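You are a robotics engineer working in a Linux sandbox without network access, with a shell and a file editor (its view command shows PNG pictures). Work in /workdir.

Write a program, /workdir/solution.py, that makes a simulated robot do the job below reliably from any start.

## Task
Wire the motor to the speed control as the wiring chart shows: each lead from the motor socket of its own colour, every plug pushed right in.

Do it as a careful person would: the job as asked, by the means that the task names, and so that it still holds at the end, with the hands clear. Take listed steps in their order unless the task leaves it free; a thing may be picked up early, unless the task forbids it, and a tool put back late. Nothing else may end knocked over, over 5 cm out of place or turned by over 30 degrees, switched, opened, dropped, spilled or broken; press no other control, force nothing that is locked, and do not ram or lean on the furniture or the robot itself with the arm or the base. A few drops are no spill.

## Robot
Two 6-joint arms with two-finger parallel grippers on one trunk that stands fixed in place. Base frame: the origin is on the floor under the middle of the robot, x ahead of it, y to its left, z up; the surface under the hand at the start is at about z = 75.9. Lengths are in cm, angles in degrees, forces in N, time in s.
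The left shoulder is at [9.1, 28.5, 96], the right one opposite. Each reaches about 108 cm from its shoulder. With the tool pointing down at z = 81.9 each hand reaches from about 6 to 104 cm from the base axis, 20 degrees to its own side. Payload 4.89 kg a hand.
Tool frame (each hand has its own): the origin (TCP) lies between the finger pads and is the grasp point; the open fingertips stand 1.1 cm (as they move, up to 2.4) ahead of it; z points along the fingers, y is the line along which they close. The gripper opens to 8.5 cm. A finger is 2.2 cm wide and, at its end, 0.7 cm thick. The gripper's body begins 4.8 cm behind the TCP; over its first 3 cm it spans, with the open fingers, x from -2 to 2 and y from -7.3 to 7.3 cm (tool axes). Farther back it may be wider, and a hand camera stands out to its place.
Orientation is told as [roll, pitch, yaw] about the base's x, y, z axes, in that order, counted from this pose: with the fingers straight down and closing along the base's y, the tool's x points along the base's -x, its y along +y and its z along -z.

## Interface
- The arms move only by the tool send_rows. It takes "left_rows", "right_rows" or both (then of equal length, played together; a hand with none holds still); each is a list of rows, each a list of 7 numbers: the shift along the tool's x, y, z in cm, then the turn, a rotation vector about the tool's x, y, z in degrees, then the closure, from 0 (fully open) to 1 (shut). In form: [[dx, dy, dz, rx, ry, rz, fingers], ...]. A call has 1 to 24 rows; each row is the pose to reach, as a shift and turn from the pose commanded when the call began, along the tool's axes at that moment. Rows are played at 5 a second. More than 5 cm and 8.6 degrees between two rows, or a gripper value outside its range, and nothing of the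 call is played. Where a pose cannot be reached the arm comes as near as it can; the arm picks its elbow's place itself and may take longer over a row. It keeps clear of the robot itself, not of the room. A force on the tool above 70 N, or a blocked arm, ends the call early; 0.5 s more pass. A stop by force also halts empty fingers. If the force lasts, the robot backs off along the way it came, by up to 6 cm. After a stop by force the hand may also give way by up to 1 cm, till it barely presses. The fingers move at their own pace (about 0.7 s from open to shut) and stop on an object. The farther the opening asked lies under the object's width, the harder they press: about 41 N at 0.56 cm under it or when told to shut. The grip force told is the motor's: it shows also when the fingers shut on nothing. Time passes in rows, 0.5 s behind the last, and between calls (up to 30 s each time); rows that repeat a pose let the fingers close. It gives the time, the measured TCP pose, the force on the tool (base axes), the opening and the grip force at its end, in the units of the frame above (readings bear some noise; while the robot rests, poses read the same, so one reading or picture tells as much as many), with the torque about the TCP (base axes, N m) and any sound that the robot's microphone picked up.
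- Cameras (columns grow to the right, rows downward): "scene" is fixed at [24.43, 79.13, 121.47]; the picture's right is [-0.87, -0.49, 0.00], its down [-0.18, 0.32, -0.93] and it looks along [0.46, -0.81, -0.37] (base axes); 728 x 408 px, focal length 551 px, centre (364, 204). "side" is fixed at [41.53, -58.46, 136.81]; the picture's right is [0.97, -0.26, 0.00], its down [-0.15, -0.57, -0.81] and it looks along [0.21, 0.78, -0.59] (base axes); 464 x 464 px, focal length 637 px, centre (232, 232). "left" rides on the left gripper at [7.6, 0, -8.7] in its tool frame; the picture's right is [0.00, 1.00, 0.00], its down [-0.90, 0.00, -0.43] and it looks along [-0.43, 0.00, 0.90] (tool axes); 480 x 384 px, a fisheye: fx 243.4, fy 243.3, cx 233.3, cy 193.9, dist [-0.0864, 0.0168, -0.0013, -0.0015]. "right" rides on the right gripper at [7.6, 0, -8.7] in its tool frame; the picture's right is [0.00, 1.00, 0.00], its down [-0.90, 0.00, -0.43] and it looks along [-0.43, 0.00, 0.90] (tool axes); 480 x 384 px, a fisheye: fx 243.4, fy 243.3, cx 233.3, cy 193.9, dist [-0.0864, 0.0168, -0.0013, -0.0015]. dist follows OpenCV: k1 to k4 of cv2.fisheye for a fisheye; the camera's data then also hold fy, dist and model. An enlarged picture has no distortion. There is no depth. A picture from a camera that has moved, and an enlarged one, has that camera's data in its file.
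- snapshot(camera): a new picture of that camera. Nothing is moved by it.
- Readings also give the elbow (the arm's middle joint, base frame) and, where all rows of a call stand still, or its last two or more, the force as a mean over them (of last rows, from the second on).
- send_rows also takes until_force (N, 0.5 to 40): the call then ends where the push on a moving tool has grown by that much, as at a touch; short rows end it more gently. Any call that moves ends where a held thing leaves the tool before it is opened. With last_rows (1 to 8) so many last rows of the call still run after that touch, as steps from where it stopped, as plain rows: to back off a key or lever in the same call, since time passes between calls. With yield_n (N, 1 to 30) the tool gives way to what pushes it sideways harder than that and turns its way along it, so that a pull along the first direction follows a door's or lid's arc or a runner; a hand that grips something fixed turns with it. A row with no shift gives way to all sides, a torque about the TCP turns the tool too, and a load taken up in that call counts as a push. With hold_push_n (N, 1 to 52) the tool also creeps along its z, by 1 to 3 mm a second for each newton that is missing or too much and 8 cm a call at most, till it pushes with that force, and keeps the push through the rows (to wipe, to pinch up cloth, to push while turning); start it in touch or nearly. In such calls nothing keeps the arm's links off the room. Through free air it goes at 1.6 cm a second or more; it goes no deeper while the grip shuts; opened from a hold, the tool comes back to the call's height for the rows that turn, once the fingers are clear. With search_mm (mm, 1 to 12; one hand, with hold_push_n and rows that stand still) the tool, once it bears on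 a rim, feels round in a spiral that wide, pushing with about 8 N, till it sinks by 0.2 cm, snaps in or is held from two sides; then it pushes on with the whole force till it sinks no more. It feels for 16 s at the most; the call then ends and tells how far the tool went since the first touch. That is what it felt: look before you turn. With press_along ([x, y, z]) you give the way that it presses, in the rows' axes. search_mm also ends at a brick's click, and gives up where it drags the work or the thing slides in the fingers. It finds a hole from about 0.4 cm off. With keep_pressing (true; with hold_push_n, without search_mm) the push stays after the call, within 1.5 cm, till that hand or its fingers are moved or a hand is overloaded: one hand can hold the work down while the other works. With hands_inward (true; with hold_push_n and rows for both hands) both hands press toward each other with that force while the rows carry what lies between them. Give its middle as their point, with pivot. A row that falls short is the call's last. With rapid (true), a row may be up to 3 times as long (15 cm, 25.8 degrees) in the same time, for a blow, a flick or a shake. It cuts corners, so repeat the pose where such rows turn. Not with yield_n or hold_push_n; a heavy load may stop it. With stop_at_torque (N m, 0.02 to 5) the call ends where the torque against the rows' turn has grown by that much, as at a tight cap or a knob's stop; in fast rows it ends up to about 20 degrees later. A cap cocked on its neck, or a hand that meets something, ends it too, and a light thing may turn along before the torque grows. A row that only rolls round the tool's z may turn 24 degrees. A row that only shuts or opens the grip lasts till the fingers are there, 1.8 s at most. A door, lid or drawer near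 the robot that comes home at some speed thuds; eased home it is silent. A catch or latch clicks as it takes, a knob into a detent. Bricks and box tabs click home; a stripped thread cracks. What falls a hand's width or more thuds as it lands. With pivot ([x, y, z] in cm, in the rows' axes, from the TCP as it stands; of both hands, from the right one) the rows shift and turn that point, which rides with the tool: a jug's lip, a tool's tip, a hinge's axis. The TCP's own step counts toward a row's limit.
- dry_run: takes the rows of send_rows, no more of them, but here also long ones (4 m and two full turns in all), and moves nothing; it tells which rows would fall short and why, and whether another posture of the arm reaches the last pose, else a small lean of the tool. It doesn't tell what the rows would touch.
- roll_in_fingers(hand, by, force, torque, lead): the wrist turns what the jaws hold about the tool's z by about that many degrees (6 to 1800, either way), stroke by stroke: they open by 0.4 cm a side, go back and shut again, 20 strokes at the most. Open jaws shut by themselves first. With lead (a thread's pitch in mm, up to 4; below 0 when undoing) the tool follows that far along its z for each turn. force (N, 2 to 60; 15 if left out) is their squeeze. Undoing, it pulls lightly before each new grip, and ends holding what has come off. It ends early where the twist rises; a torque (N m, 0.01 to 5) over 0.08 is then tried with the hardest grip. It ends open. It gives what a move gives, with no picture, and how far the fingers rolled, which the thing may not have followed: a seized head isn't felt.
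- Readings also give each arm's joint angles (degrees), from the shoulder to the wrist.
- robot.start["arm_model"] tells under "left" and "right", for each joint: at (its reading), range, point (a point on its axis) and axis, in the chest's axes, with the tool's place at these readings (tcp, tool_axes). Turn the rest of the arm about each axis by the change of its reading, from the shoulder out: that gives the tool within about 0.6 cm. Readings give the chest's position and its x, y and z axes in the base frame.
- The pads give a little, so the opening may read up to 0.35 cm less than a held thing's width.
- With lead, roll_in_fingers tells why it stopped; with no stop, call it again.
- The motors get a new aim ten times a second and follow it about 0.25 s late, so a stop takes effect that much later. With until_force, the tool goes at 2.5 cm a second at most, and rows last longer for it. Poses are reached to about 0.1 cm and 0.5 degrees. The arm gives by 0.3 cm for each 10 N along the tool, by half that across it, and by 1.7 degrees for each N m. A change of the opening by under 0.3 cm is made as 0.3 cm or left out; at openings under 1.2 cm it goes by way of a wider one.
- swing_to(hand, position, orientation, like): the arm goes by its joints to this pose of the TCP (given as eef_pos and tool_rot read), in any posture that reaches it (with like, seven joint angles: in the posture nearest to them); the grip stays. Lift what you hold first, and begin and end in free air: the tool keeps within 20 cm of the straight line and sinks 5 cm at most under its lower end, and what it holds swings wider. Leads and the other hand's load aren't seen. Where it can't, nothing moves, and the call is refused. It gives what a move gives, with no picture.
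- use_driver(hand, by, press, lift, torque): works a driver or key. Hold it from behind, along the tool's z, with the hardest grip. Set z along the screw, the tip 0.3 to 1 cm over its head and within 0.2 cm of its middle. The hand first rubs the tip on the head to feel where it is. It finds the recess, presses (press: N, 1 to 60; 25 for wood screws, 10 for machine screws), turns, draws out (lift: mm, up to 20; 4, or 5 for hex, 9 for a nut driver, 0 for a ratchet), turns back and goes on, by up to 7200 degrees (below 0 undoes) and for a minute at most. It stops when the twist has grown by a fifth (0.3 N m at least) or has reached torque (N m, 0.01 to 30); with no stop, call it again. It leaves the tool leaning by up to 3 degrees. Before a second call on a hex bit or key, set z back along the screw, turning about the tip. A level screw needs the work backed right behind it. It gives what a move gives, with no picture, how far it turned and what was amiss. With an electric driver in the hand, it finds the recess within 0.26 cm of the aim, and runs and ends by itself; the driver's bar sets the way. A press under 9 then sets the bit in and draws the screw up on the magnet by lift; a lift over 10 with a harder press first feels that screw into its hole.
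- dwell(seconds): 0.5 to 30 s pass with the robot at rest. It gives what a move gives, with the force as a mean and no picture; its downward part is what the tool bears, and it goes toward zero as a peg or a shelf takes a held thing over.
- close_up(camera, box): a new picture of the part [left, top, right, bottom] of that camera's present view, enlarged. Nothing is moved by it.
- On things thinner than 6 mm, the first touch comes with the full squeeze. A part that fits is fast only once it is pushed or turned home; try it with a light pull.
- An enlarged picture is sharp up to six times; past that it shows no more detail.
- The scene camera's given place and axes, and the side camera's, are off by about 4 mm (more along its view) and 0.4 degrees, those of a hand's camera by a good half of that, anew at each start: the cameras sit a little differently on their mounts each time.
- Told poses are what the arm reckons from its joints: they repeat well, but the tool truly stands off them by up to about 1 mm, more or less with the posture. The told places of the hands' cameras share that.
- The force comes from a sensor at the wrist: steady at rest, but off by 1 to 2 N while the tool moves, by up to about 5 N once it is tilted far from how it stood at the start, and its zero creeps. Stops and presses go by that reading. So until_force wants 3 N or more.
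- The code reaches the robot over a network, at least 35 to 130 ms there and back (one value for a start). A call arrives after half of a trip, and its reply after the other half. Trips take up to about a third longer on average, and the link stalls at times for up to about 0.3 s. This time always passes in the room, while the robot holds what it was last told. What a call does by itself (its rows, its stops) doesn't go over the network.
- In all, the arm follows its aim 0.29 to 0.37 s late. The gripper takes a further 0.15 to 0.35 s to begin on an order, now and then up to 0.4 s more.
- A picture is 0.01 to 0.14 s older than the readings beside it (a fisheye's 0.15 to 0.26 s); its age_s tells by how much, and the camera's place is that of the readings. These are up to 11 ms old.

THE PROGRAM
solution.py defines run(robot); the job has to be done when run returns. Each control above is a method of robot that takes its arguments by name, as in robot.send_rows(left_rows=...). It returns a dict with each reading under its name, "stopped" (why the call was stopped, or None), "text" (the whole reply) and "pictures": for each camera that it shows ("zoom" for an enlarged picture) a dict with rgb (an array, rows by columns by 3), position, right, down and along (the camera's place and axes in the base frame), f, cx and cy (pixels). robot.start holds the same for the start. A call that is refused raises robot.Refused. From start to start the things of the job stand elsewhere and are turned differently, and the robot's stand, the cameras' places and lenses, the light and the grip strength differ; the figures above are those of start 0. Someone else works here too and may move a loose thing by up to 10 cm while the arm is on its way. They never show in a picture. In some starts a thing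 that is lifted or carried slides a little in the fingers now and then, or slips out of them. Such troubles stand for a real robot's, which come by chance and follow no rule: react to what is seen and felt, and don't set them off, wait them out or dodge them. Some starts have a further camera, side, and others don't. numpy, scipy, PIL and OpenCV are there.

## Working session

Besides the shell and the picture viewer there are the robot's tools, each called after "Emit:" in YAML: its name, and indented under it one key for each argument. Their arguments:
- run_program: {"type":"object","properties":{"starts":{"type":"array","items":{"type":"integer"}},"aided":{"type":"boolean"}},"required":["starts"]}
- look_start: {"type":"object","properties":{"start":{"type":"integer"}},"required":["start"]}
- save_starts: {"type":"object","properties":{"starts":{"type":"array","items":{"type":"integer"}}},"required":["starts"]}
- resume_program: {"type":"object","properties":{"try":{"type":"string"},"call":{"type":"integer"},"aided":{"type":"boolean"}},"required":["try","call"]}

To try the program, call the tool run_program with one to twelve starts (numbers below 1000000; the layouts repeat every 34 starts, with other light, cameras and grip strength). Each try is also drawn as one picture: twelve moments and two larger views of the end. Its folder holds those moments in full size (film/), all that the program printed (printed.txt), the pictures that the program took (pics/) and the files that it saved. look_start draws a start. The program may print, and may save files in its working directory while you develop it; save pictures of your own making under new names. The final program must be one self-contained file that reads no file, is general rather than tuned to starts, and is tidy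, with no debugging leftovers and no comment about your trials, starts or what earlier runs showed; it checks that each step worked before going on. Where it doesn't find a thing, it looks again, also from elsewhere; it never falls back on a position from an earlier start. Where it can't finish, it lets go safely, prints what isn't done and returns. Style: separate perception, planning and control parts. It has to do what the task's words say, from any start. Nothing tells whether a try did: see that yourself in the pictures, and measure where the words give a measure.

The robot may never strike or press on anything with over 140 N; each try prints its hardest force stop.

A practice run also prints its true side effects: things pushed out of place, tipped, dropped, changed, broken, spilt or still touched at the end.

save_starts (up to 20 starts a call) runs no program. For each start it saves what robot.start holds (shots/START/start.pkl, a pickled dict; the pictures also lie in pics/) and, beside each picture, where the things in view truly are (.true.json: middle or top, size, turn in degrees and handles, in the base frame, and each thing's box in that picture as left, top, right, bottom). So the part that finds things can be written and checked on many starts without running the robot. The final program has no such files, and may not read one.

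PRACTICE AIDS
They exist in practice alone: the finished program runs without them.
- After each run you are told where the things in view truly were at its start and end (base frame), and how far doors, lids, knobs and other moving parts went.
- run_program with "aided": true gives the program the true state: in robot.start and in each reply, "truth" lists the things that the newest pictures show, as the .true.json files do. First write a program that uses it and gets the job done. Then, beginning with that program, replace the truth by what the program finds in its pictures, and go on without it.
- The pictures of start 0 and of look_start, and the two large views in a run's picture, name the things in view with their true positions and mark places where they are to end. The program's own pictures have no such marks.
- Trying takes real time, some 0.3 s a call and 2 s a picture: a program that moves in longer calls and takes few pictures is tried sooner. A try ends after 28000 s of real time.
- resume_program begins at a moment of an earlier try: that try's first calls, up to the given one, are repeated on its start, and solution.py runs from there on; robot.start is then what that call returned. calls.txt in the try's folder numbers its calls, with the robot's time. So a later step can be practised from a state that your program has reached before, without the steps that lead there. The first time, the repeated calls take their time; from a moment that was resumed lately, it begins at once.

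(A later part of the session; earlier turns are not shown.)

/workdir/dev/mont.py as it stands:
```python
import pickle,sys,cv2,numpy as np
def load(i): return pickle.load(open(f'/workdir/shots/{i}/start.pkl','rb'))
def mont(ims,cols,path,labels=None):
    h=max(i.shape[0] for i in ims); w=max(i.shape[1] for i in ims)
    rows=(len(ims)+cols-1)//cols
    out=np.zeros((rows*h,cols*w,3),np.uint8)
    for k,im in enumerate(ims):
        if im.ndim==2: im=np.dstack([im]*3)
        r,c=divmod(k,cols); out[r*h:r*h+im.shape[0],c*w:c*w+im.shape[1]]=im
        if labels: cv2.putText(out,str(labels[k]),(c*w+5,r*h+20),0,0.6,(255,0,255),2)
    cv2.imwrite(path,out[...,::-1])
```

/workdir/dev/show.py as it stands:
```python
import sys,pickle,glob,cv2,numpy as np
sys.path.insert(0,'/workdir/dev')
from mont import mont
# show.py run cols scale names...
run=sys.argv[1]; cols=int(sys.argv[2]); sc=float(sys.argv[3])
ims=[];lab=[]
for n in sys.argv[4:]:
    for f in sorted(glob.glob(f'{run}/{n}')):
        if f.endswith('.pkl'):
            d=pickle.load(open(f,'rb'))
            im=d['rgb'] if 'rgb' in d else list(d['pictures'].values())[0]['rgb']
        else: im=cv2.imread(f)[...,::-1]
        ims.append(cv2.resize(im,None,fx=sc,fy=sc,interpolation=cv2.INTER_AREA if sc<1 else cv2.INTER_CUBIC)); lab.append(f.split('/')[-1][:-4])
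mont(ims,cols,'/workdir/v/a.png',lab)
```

View /workdir/v/a.png

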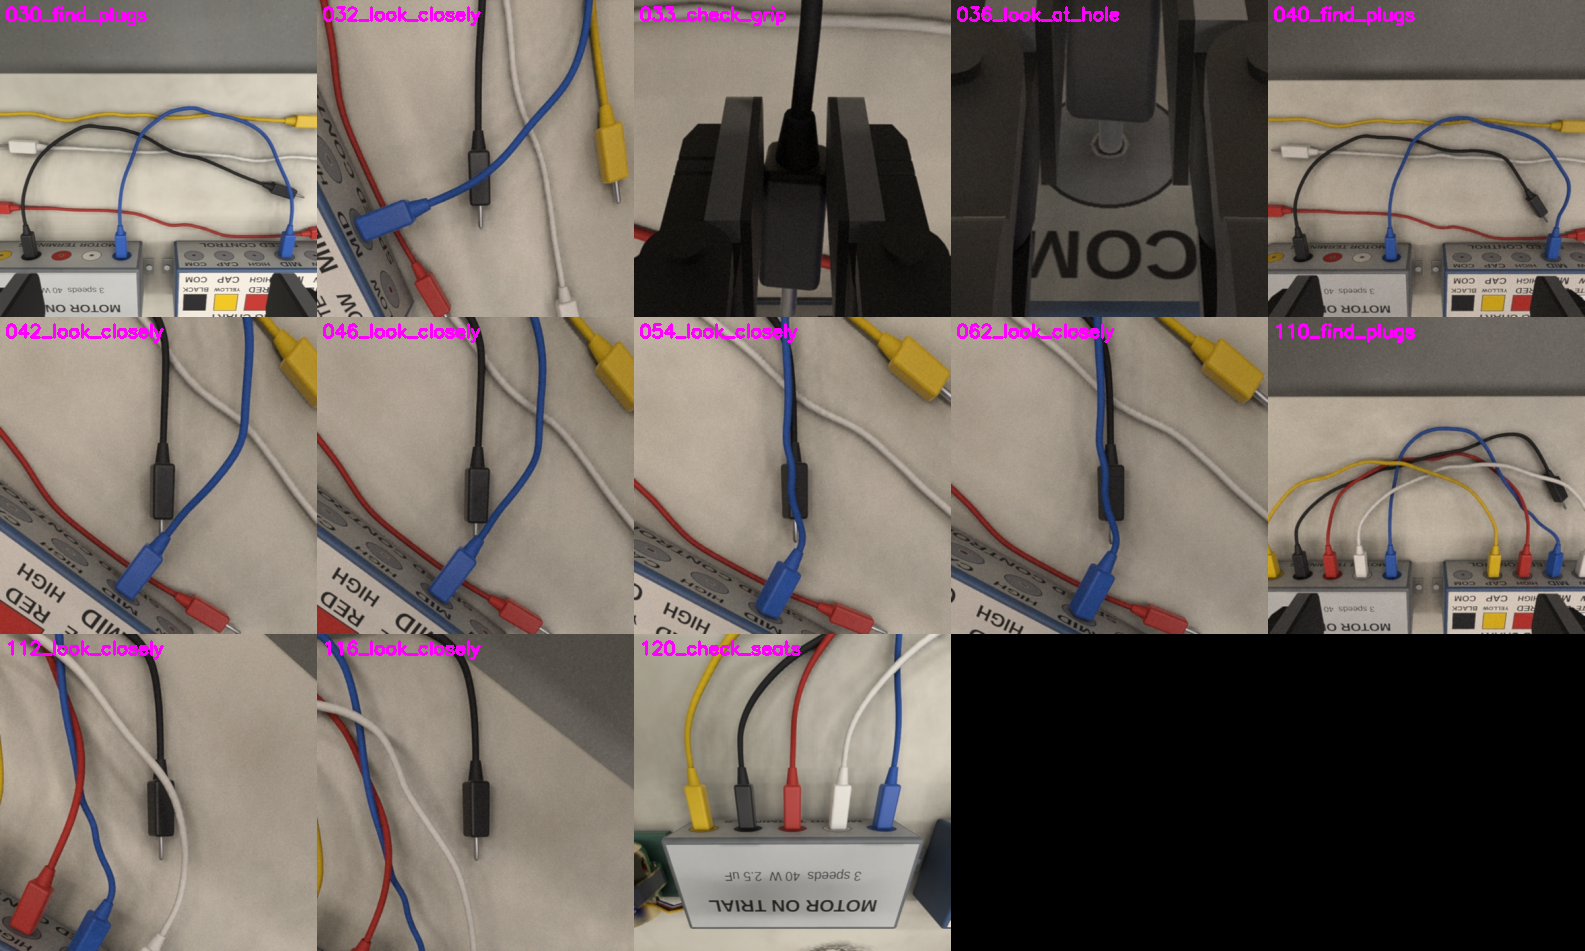

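```bash
cd /workdir; rm -f v/a.png /tmp/x/*; for n in 036 045 046 061 065 069; do cp runs/020_start39/$n*.pkl /tmp/x/a$n.pkl; done; for n in 014 016 066 067; do cp runs/020_start38/$n*.pkl /tmp/x/b$n.pkl; done; python3 dev/show.py /tmp/x 5 0.66 '*.pkl'; grep NEXT runs/020_start39/log.txt | cut -c1-60; grep "#14 " runs/020_start38/log.txt | cut -c1-200; grep "#69 " runs/020_start39/log.txt | cut -c1-200
```

```text
29 #9 NEXT  [blu -0.9 -21.7 -91 0.88] motor 0
56 #13 NEXT  [blu -1.1 18.2 89 1.03] control 0
107 #21 NEXT  [blu -5.3 -26.6 -68 1.05] motor 1
153 #27 NEXT  [red -1.8 -30.7 -79 1.07] motor 0
195 #35 NEXT  [red -2.4 5.0 80 0.76] control 0
230 #40 NEXT  [red -2.3 5.0 79 1.04] control 1
260 #44 NEXT  [red -6.2 8.0 90 0.95] control 2
307 #52 NEXT  [blu -6.5 4.9 9 1.10] control 1
348 #60 NEXT  [red -6.3 -32.6 -77 0.96] motor 1
368 #64 NEXT  [red -6.4 -32.6 -77 0.99] motor 2
385 #68 NEXT  [red -6.3 -32.8 -76 0.93] motor 3
425 #74 NEXT  [bla -8.7 -30.1 -88 0.98] motor 0
463 #80 NEXT  [bla -10.0 5.5 68 0.99] control 0
505 #86 NEXT  [whi -15.8 12.4 91 0.68] control 0
561 #96 NEXT  [whi -12.1 -25.6 -78 0.62] motor 0
601 #102 NEXT  [yel -16.6 1.4 97 0.99] control 0
639 #108 NEXT  [yel -13.8 -35.2 -71 1.00] motor 0
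62 #14 close  [blu -5.7 -30.2 -86 1.09; red -1.5 -36.0 -87 1.08; yel -7.3 -42.6 90 0.70; bla 2.3 -33.1 -177 0.41]
62 #14 outline [red -1.5 -36.0 -88 1.08] 1.82
62 #14 grasp right [3.80 9.70 0.00 <[1.05 0.00 -2.52]|[-14.00 0.00 -90.00]>]
71 #14 down [0.02 -0.04 -0.10] True
73 #14 grip 3.00 42.80
73 #14 spot <[-7.50 -20.99 0.65]|[0.00 0.00 -88.25]>
87 #14 carry True 3.00 None
89 #14   ! STOP in grip/release at 70 N (the readings are from after the stop); the commanded pose is now the measured on stopped in row 1 (right hand): the force on the tool passed its limit at 70 N 
390 #69 close  [whi -12.5 -28.0 -78 1.00; red -6.5 -32.4 -75 0.99; bla -8.6 -30.0 -87 0.55; yel -12.2 -38.1 103 0.46; yel -13.8 -30.1 93 0.44]
390 #69 outline [red -6.6 -32.4 -75 0.99] 1.80
390 #69 grasp right [2.40 0.29 0 <[0.25 -0.00 -2.22]|[0.00 0.00 0.00]>]
396 #69 down [-0.03 0.00 -0.24] False
398 #69 grip 1.33 40.20
407 #69 carry True 1.33 None
```

View /workdir/v/a.png

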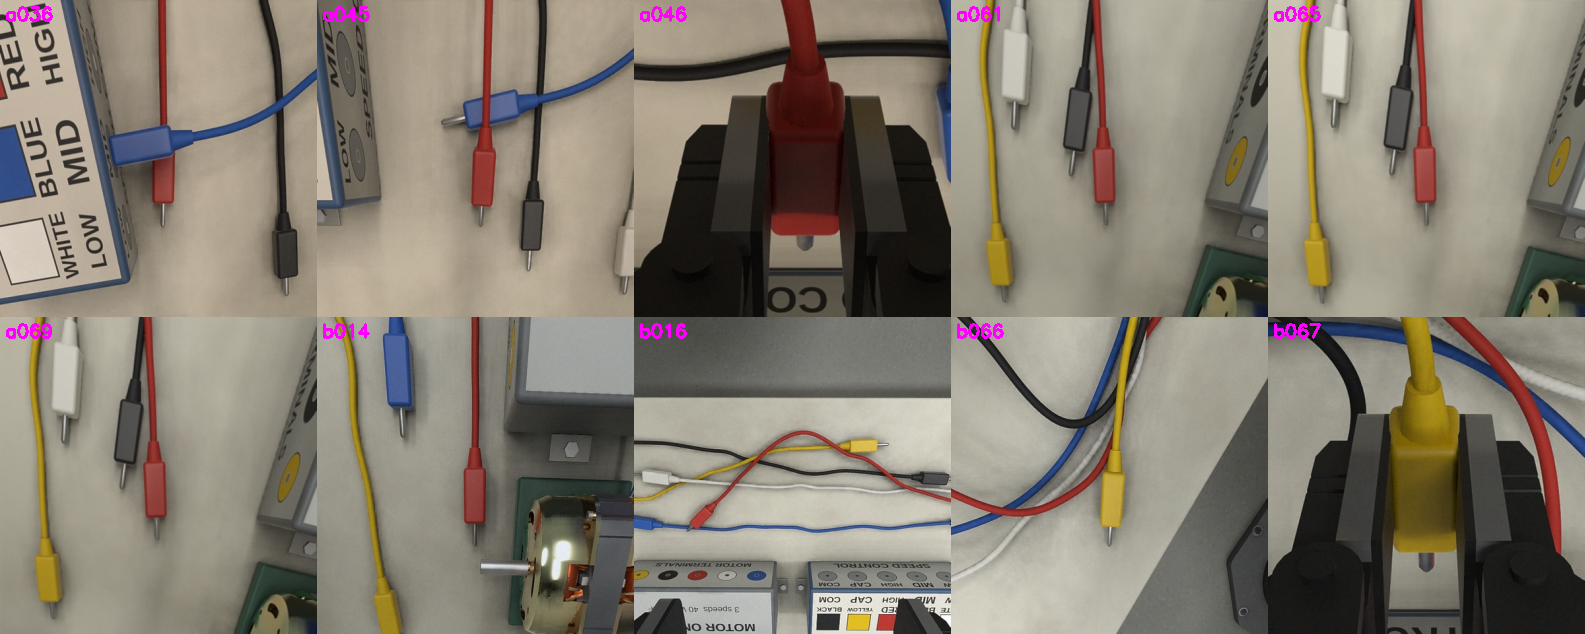

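```bash
cd /workdir; wc -l src/*.py; ls runs | tail -20
```

```text
  108 src/10_head.py
  110 src/20_picture.py
  151 src/30_boxes.py
  225 src/40_plugs.py
   84 src/50_reach.py
  232 src/60_plan.py
  137 src/70_arm.py
  442 src/80_job.py
 1489 total
015_start17
015_start18
015_start19
015_start20
015_start21
015_start23
016_start12
017_start12
018_start12
019_start12
020_start34
020_start38
020_start39
020_start42
020_start43
020_start46
020_start52
020_start53
020_start55
020_start57
```

```bash
cd /workdir; cat src/10_head.py src/50_reach.py src/60_plan.py
```

```text
"""Wire the motor to the speed control with five patch leads, as the wiring chart shows.

Lengths are in cm, angles in degrees, forces in N. The file has three parts:
perception (pictures in, places out), planning (places in, poses out) and control
(everything that talks to the robot).
"""
import itertools
from dataclasses import dataclass

import cv2
import numpy as np
from scipy import ndimage
from scipy.optimize import least_squares, linear_sum_assignment
from scipy.spatial.transform import Rotation

COLOURS = ("red", "blue", "yellow", "black", "white")

# The bench's height, and how far its front edge is from the faces of the boxes.
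BENCH_Z, BENCH_FRONT = 75.9, 19.5

# The two boxes.
BOX_HALF_WIDTH, BOX_DEPTH, BOX_HEIGHT = 9.4, 8.0, 7.03
SOCKET_PITCH, SOCKET_HEIGHT, DISC_RADIUS, HOLE_RADIUS = 3.6, 4.0, 1.18, 0.2
PATCH_SETBACK, NAME_SETBACK, NAME_HEIGHT = 4.58, 1.38, 5.92

# A plug, measured from the middle of its body; the pin points forward.
BODY_HALF_LENGTH, BODY_HALF_WIDTH, PIN_LENGTH, SLEEVE_LENGTH = 1.5, 0.65, 1.4, 1.0
CORD_RADIUS, CORD_LENGTH = 0.2, 36.0

UP = np.array([0.0, 0.0, 1.0])


# ======================================================================================
# Geometry
# ======================================================================================

def turn(axis, degrees):
    return Rotation.from_euler(axis, degrees, degrees=True).as_matrix()


def wrap(degrees):
    return (degrees + 180.0) % 360.0 - 180.0


def heading(vector):
    return float(np.degrees(np.arctan2(vector[1], vector[0])))


@dataclass
class Frame:
    """An origin with three axes (the columns of a rotation)."""
    origin: np.ndarray
    axes: np.ndarray

    @staticmethod
    def level(origin, yaw):
        return Frame(np.array(origin, float), turn("z", yaw))

    @property
    def yaw(self):
        return heading(self.axes[:, 0])

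    def point(self, x, y=0.0, z=0.0):
        return self.outer(np.stack(np.broadcast_arrays(x, y, z), -1))

    def outer(self, local):
        return self.origin + np.asarray(local) @ self.axes.T

    def inner(self, points):
        return (np.asarray(points) - self.origin) @ self.axes

    def shifted(self, shift):
        return Frame(self.origin + shift, self.axes)

    def moved(self, x, y=0.0, z=0.0):
        return Frame(self.point(x, y, z), self.axes)

    def holding(self, local):
        """The frame that is given as `local` in this one."""
        return Frame(self.outer(local.origin), self.axes @ local.axes)

    def relative(self, other):
        """`other` as seen from this frame."""
        return Frame(self.inner(other.origin), self.axes.T @ other.axes)

    def inverse(self):
        return Frame(-self.origin @ self.axes, self.axes.T)


@dataclass
class Block:
    """A solid that spans three ranges along a frame's axes."""
    frame: Frame
    xs: tuple
    ys: tuple
    zs: tuple

    @property
    def corners(self):
        return self.frame.outer(list(itertools.product(self.xs, self.ys, self.zs)))

    def distance(self, points):
        """From the solid to the nearest of the points; below 0 if one is inside."""
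        local, limits = self.frame.inner(points), np.array([self.xs, self.ys, self.zs])
        beyond = np.maximum(limits[:, 0] - local, local - limits[:, 1])
        return float((np.linalg.norm(np.maximum(beyond, 0), axis=-1) + np.minimum(beyond.max(-1), 0)).min())


# ======================================================================================
# Planning
# ======================================================================================
# A hand's frame lies at the TCP with x forward (away from the camera), y left and z up
# when the fingers point down, so it is level with a plug that it holds.

TOOL_IN_HAND = np.diag([-1.0, 1.0, -1.0])
CAMERA_BEHIND, CAMERA_ABOVE = 7.6, 8.7
FINGER_REACH, FINGER_HALF_WIDTH, FULL_OPENING = 2.4, 1.1, 8.53


class Reach:
    """Which hand poses an arm can take with its elbow up."""

    def __init__(self, model, chest):
        points, axes = np.array(model["point"]), np.array(model["axis"])
        self.shoulder = chest.outer(points[0])
        self.span = sum(np.linalg.norm(np.cross(points[i + 1] - points[i], axes[1]))
                        for i in (2, 3))
        self.wrist_link = (points[6] - points[5]) @ axes[5]
        wrist = points[5] + self.wrist_link * axes[5]
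        self.wrist_link = abs(self.wrist_link)
        self.hand_link = np.linalg.norm(wrist - model["tcp"])
        self.offset = (wrist - points[0]) @ axes[1]

    def _arm_plane(self, hand):
        wrist = hand.point(0, 0, self.hand_link) - self.shoulder
        radius = max(np.hypot(*wrist[:2]), abs(self.offset) + 1e-3)
        return wrist, turn("z", heading(wrist) - np.degrees(np.arcsin(self.offset / radius)))

    def margin(self, hand):
        """By how much the pose stays clear of the stretched and of the folded arm."""
        wrist, plane = self._arm_plane(hand)
        link = np.cross(plane[:, 1], hand.axes[:, 2])
        joint = (wrist - self.wrist_link * link / np.linalg.norm(link)) @ plane
        distance = np.hypot(joint[0], joint[2])
        return min(self.span - 0.8 - distance, distance - 17.0, joint[0] - 2.0)

    def twist(self, hand):
        """The angle of the last joint, which has about half a turn each way."""
        return wrap(hand.yaw - heading(self._arm_plane(hand)[1][:, 0]))

    def round_shoulder(self, start, goal, share):
        """A point of the line from start to goal, pushed outward where that line cuts close by the shoulder."""
        point = start + share * (goal - start)
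        radius, *ends = (np.linalg.norm((p - self.shoulder)[:2]) for p in (point, start, goal))
        outward = (point - self.shoulder) * [1, 1, 0] / radius
        return point + outward * max(min(*ends, 33.0) - radius, 0.0)

    def allows(self, hand, spare=0.0):
        return self.margin(hand) > spare and abs(self.twist(hand)) < 170


def camera_at(point, yaw, lean=0.0):
    """The hand pose that puts its camera at a point, with the fingers leaning forward by `lean`."""
    return Frame(np.array(point), turn("z", yaw) @ turn("y", -lean)).moved(CAMERA_BEHIND, 0, -CAMERA_ABOVE)


def survey_poses(box):
    """Three views of a box's face from different sides; together they show the camera's offset."""
    return [camera_at(box.point(-15, 0, 23), box.yaw, 24),
            camera_at(box.point(-14.5, 6, 24), box.yaw - 35), camera_at(box.point(-14.5, -6, 24), box.yaw + 35)]


def overview_pose(reach, bench, y, lean=0.0):
    """A pose for looking down on the leads from as near to `y` along the boxes as the arm gets."""
    for shift, back in sorted(itertools.product(range(-30, 31, 3), (-19, -14, -24)),
                              key=lambda option: abs(option[0]) + 0.5 * abs(option[1] + 19)):
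        pose = camera_at(bench.point(back, y + shift, 36), bench.yaw, lean)
        if reach.allows(pose, 1.0):
            return pose
    return None


def close_view_pose(reach, frame, height, solids):
    """A pose with the camera as straight over a frame, and as well in line with it, as the arm gets."""
    options = itertools.product((0, 45, -45, 90, -90, 135, -135, 180), (0, 4, -4, 8, -8), (0, 4, -4, 8, -8))
    for yaw, x, y in sorted(options, key=lambda option: abs(option[0]) + 40 * np.hypot(*option[1:])):
        pose = camera_at([*frame.point(x, y)[:2], BENCH_Z + height], frame.yaw + yaw)
        if reach.allows(pose, 0.5) and clearance(pose, 2.4, solids) > 1.0:
            return pose
    return None


# The gripper's outline as (height over the fingertips, half its width, how far it stands out beyond a pad).
GRIPPER_OUTLINE = np.array([(0, 1.1, 0.65), (0.6, 1.1, 0.7), (0.9, 1.1, 1.25), (3.6, 1.1, 1.3), (3.9, 1.55, 2.0),
                            (4.3, 1.55, 2.7), (5.2, 1.55, 3.3), (7.0, 1.55, 4.1), (7.3, 2.0, 4.3), (9.3, 2.0, 5.4),
                            (10.0, 3.8, 5.4), (27.0, 4.5, 4.0)])
OVER_CORDS = 0.47


@dataclass
class Socket:
    """Its frame lies in the mouth of the hole, with x into the box."""
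    box: str
    colour: str
    frame: Frame
    filled: bool = False
    tries: int = 0

    @property
    def seat(self):
        """Where a plug is when it is pushed right in."""
        return self.frame.moved(-BODY_HALF_LENGTH)

    def depth_of(self, plug):
        """How far the pin of a plug with this frame is past the mouth."""
        return self.seat.inner(plug.origin)[0] + PIN_LENGTH


@dataclass
class Grasp:
    """The hand comes down `entry` cm before its place and slides back to it; `grip` is the plug in the hand."""
    hand: Frame
    grip: Frame
    opening: float
    cost: float
    entry: float = 0.0

    @property
    def way_in(self):
        landing = self.hand.moved(self.entry)
        return [landing.moved(0, 0, 7.3), landing, self.hand]


def fixtures(boxes):
    """The boxes, and beside them the motor with its shaft and the test booth."""
    control, motor = boxes["control"], boxes["motor"]
    return [*(Block(box, (0, BOX_DEPTH), (-BOX_HALF_WIDTH, BOX_HALF_WIDTH), (0, BOX_HEIGHT)) for box in boxes.values()),
            Block(motor, (0.6, 10), (-20.6, -11.4), (0, 9.5)), Block(motor, (-1.8, 1), (-16.7, -15.4), (4.4, 5.6)),
            Block(control, (8.5, 40), (11, 70), (0, 50))]


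def plug_solid(frame):
    """A plug's body with its sleeve."""
    return Block(frame, (-BODY_HALF_LENGTH - SLEEVE_LENGTH, BODY_HALF_LENGTH),
                 *[(-BODY_HALF_WIDTH, BODY_HALF_WIDTH)] * 2)


def gripper_points(opening):
    """Points all over the outside of the gripper and its camera, in the hand's frame."""
    height = np.concatenate([np.arange(0, 10, 0.35), np.arange(10, 27, 1.5)])[:, None, None]
    width, out = (np.interp(height, GRIPPER_OUTLINE[:, 0], GRIPPER_OUTLINE[:, k]) for k in (1, 2))
    across = np.array([-1, -0.5, -1e-3, 1e-3, 0.5, 1])
    points = np.stack(np.broadcast_arrays(np.linspace(-1, 1, 5)[:, None] * width,
                                          across * out + np.sign(across) * opening / 2, height - FINGER_REACH), -1)
    camera = list(itertools.product((-10.5, -7.5, -4.5), (-2.5, 0, 2.5), (CAMERA_ABOVE - 1.5,)))
    return np.vstack([points.reshape(-1, 3), camera])


def clearance(hand, opening, solids):
    points = hand.outer(gripper_points(opening))
    return min((solid.distance(points) for solid in solids), default=np.inf)


def holding_pose(plug, grip):
    """The hand pose that puts a plug in this place, if it is held as `grip` in the hand's frame."""
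    return plug.holding(grip.inverse())


def grip_of(about=0.0, lean=0.0, offset=-0.25, depth=BODY_HALF_WIDTH - OVER_CORDS):
    """A plug in the frame of a hand that is turned about it and leans forward.

    The fingertips are `offset` before the plug's middle and `depth` under it.
    """
    return Frame(np.array([-offset, 0, depth - FINGER_REACH]), turn("y", lean) @ turn("z", -about))


def side_grasps(plug, least_lean, view):
    """Ways to take a lying plug by its sides; a hand that rolls or leans gets nearer to a box."""
    approaches = [(lean, 0) for lean in (0, 6, 12, 24)] + [(0, entry) for entry in (2.0, 3.5, -2.5)]
    for about, roll, offset, opening, (lean, entry) in itertools.product(
            (0, 180), (0, 7, -7, 14, -14, 20, -20), (-0.25, 0.1, -0.7), (2.4, 1.9), approaches):
        corner = [opening / 2 + 0.62, FINGER_HALF_WIDTH - offset] @ np.sin(np.radians([abs(roll), lean]))
        if corner > 0.75:
            continue
        grip = grip_of(about, lean, offset, min(BODY_HALF_WIDTH - OVER_CORDS, 0.55 - corner))
        hand = holding_pose(Frame(plug.frame.origin, plug.frame.axes @ turn("x", roll)), grip)
        cost = (about / 20 + (roll / 10) ** 2 + (lean / 11) ** 2 + 4 * (lean < least_lean)
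                + abs(offset + 0.25) + (2.4 - opening) + cords_in_the_way(plug, hand.moved(entry), opening, view))
        if entry:
            cost += 1.2 + 0.1 * abs(entry) + 0.5 * (entry < 0)
        yield Grasp(hand, grip, opening, cost, entry)


def end_grasps(plug):
    """Ways to pinch the two ends of a plug's body, over its pin and sleeve: good enough to shift it."""
    for about, askew, lean, offset in itertools.product((90, -90), (0, 5, -5, 11, -11), (0, 7, 14, 21, 28),
                                                        (0, -0.3, -0.55, -0.8, -1.05)):
        if (FINGER_HALF_WIDTH - offset) * np.sin(np.radians(lean)) < 0.75:
            grip = grip_of(about, lean, offset, -0.12)
            hand = holding_pose(Frame(plug.frame.origin, plug.frame.axes @ turn("z", askew)), grip)
            yield Grasp(hand, grip, 3.8, 7 + (askew / 4.5) ** 2 + (lean / 20) ** 2 + 2 * offset ** 2)


def plan_grasp(plug, reach, solids, view, least_lean, tries):
    """The best way to take a lying plug, or None; after several tries other ways get their turn."""
    chance, scatter = np.random.default_rng(tries), np.clip(1.5 * (tries - 1), 0, 6)
    options = [*end_grasps(plug), *side_grasps(plug, least_lean, view)]
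    for grasp in options:
        grasp.cost += chance.uniform(0, scatter) + 20 * (tries % 5 == 4 and grasp.grip.axes[0, 0] > 0.5)
    for grasp in sorted(options, key=lambda grasp: grasp.cost):
        if all(reach.allows(pose) and clearance(pose, grasp.opening, solids) > 0.12 for pose in grasp.way_in[::-1]):
            return grasp
    return None


def cords_in_the_way(plug, hand, opening, view):
    """A cost for other leads' cords that lie between the pads or under the fingertips."""
    others = [colour for colour in COLOURS if colour != plug.colour]
    along = np.linspace(-1.3, 1.3, 14)[:, None]
    over = view.strength(others, hand.point(along, np.linspace(-0.5, 0.5, 6), -FINGER_REACH))
    beside = np.linspace(0.9, opening / 2 + 0.7, 6)
    under = view.strength(others, hand.point(along, np.concatenate([beside, -beside]), -FINGER_REACH))
    return 20 * float(over.mean()) + float(under.mean())


def lean_to_reach(reach, socket):
    """How far the hand has to lean forward to get a plug to this socket; None if it is too far off."""
    for lean, spare in ((0, 0.8), (6, 0.8), (12, 0.0)):
        if all(reach.allows(holding_pose(socket.seat.moved(0, 0, z), grip_of(lean=lean)), spare) for z in (0, 1)):
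            return lean
    return None


def can_insert(reach, socket, grip, solids):
    """Whether a plug that sits in the hand like this can be pushed home."""
    hand = holding_pose(socket.seat, grip)
    tips = grip.inner([0, 0, -FINGER_REACH])
    return (grip.axes[0, 0] > 0.94 and socket.frame.axes[:, 0] @ hand.axes[:, 2] < 0.11
            and tips[0] > -1.7 and tips[2] < 0.3 and reach.allows(hand) and clearance(hand, 1.3, solids) > 0.05)


def pair_up(plugs, sockets):
    """Gives each loose plug an empty socket of its colour, so that the two ends of a lead do not cross."""
    pairs = []
    for colour in COLOURS:
        empty = [s for s in sockets if s.colour == colour and not s.filled]
        loose = [p for p in plugs if p.colour == colour][:len(empty)]
        if loose:
            apart = [[np.sum((p.frame.origin - s.frame.origin) ** 2) for s in empty] for p in loose]
            pairs += [(loose[i], empty[j]) for i, j in zip(*linear_sum_assignment(apart))]
    return pairs


def partner_of(socket, sockets):
    """The socket for the other end of the same lead."""
    return next(s for s in sockets if s.colour == socket.colour and s is not socket)


def hindrance(socket, plug, sockets):
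    """How much a filled socket and the cord that arches out of it get in the way of taking a plug."""
    sideways = socket.frame.inner(partner_of(socket, sockets).frame.origin)[1]
    share = np.linspace(0, 1, 15)
    arch = socket.frame.point(-4 - 10 * np.sin(share * np.pi / 2), sideways / 2 * share ** 2.5)
    nearness = np.exp(-(np.linalg.norm((arch - plug.frame.origin)[:, :2], axis=1) / 2.8) ** 2) * (1 - 0.6 * share)
    x, y, _ = socket.frame.inner(plug.frame.origin)
    overhang = ramp(x, -8.0, -6.5) * (1 - ramp(abs(y), *((3.9, 5.0) if x > -4.0 else (2.3, 3.6))))
    # A plug may yet be swept toward the box when the other end of its lead is moved.
    adrift = socket.colour != plug.colour and not any(s.filled for s in sockets if s.colour == plug.colour)
    swept = adrift * ramp(x, -10.0, -6.0) * (1 - ramp(abs(y), 5.0, 9.0))
    # The other end of the socket's own lead is dragged along and swings out toward the bench's edge.
    drag = max(np.hypot(x, y) - CORD_LENGTH + 1, 0)
    brink = (socket.colour == plug.colour) * ramp(0.25 * drag - x, 13.0, 19.0)
    return float(3 * nearness.max() + 10 * overhang + 2 * swept + 4 * brink)


def next_pair(pairs, sockets):
    """The plug and socket to begin with, so that what is plugged in hinders the rest least."""
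    count, colours = len(pairs), [plug.colour for plug, _ in pairs]
    cost = np.array([[hindrance(socket, plug, sockets) for plug, _ in pairs] for _, socket in pairs])
    for i, j in itertools.product(range(count), repeat=2):
        # Other things being equal, the leads next to the boxes come first, and those that fail wait.
        (plug, socket), (later_plug, later_socket) = pairs[i], pairs[j]
        nearer = (later_plug.frame.origin - plug.frame.origin) @ socket.frame.axes[:, 0] > 0
        cost[i, j] += 0.1 * nearer + 2.0 * max(socket.tries - later_socket.tries - 3, 0)
    best = {(): (0.0, None)}
    for size in range(1, count + 1):
        for group in itertools.combinations(range(count), size):
            # A lead that is begun lies on top of the others, which would throw its loose end about.
            left = [colours[k] for k in group]
            begun = {colours[k] for k in group if left.count(colours[k]) == 1 or pairs[k][1].tries}
            rests = [(first, tuple(k for k in group if k != first)) for first in group]
            best[group] = min((cost[first, list(rest)].sum() + 1.5 * len(begun - {colours[first]}) + best[rest][0], first)
                              for first, rest in rests)
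    return pairs[best[tuple(range(count))][1]]


def free_spots(plug, bench, view):
    """Places to lay a plug down with its pin not toward the robot, the best first.

    A good place is clear of other leads, near, far from the bench's edge and does not push or pull the plug's cord.
    """
    yaw = bench.yaw + np.clip(wrap(plug.frame.yaw - bench.yaw), -90, 90)
    others = [colour for colour in COLOURS if colour != plug.colour]
    body, around = (np.meshgrid(np.linspace(-2.4, 2.8, 18), np.linspace(-half, half, 10)) for half in (0.9, 1.9))
    options = []
    for x, y in itertools.product(np.arange(-16, -5.9, 0.5), np.arange(-24, 25, 1.5)):
        spot = Frame.level(bench.point(x, bench.inner(plug.frame.origin)[1] + y, BODY_HALF_WIDTH), yaw)
        under, beside = (view.strength(others, spot.point(*part)).mean() for part in (body, around))
        way = np.linalg.norm(spot.origin - plug.frame.origin)
        options.append((25 * under + 5 * beside + 0.08 * way + 0.2 * abs(y) + 0.4 * max(-x - 11, 0), spot))
    return [spot for _, spot in sorted(options, key=lambda option: option[0])]


def haul_poses(cord, socket, partner):
    """Hand poses that pinch a cord at the bench's edge, lift its hanging end over the bench and lay that down.

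    The plug comes to lie on the outer side of its lead's other socket, where no other cords are.
    """
    pinch = holding_pose(cord, grip_of(offset=0, depth=0.05))
    outward = np.sign(socket.frame.inner(partner.frame.origin)[1])
    high, low = (partner.frame.point(x, outward * y, z - SOCKET_HEIGHT) for x, y, z in ((-6, 9, 21), (-12, -7, 7)))
    return [pinch, pinch.moved(1, 0, 7), Frame(high, pinch.axes), Frame.level(low, socket.frame.yaw - 90 * outward)]
```

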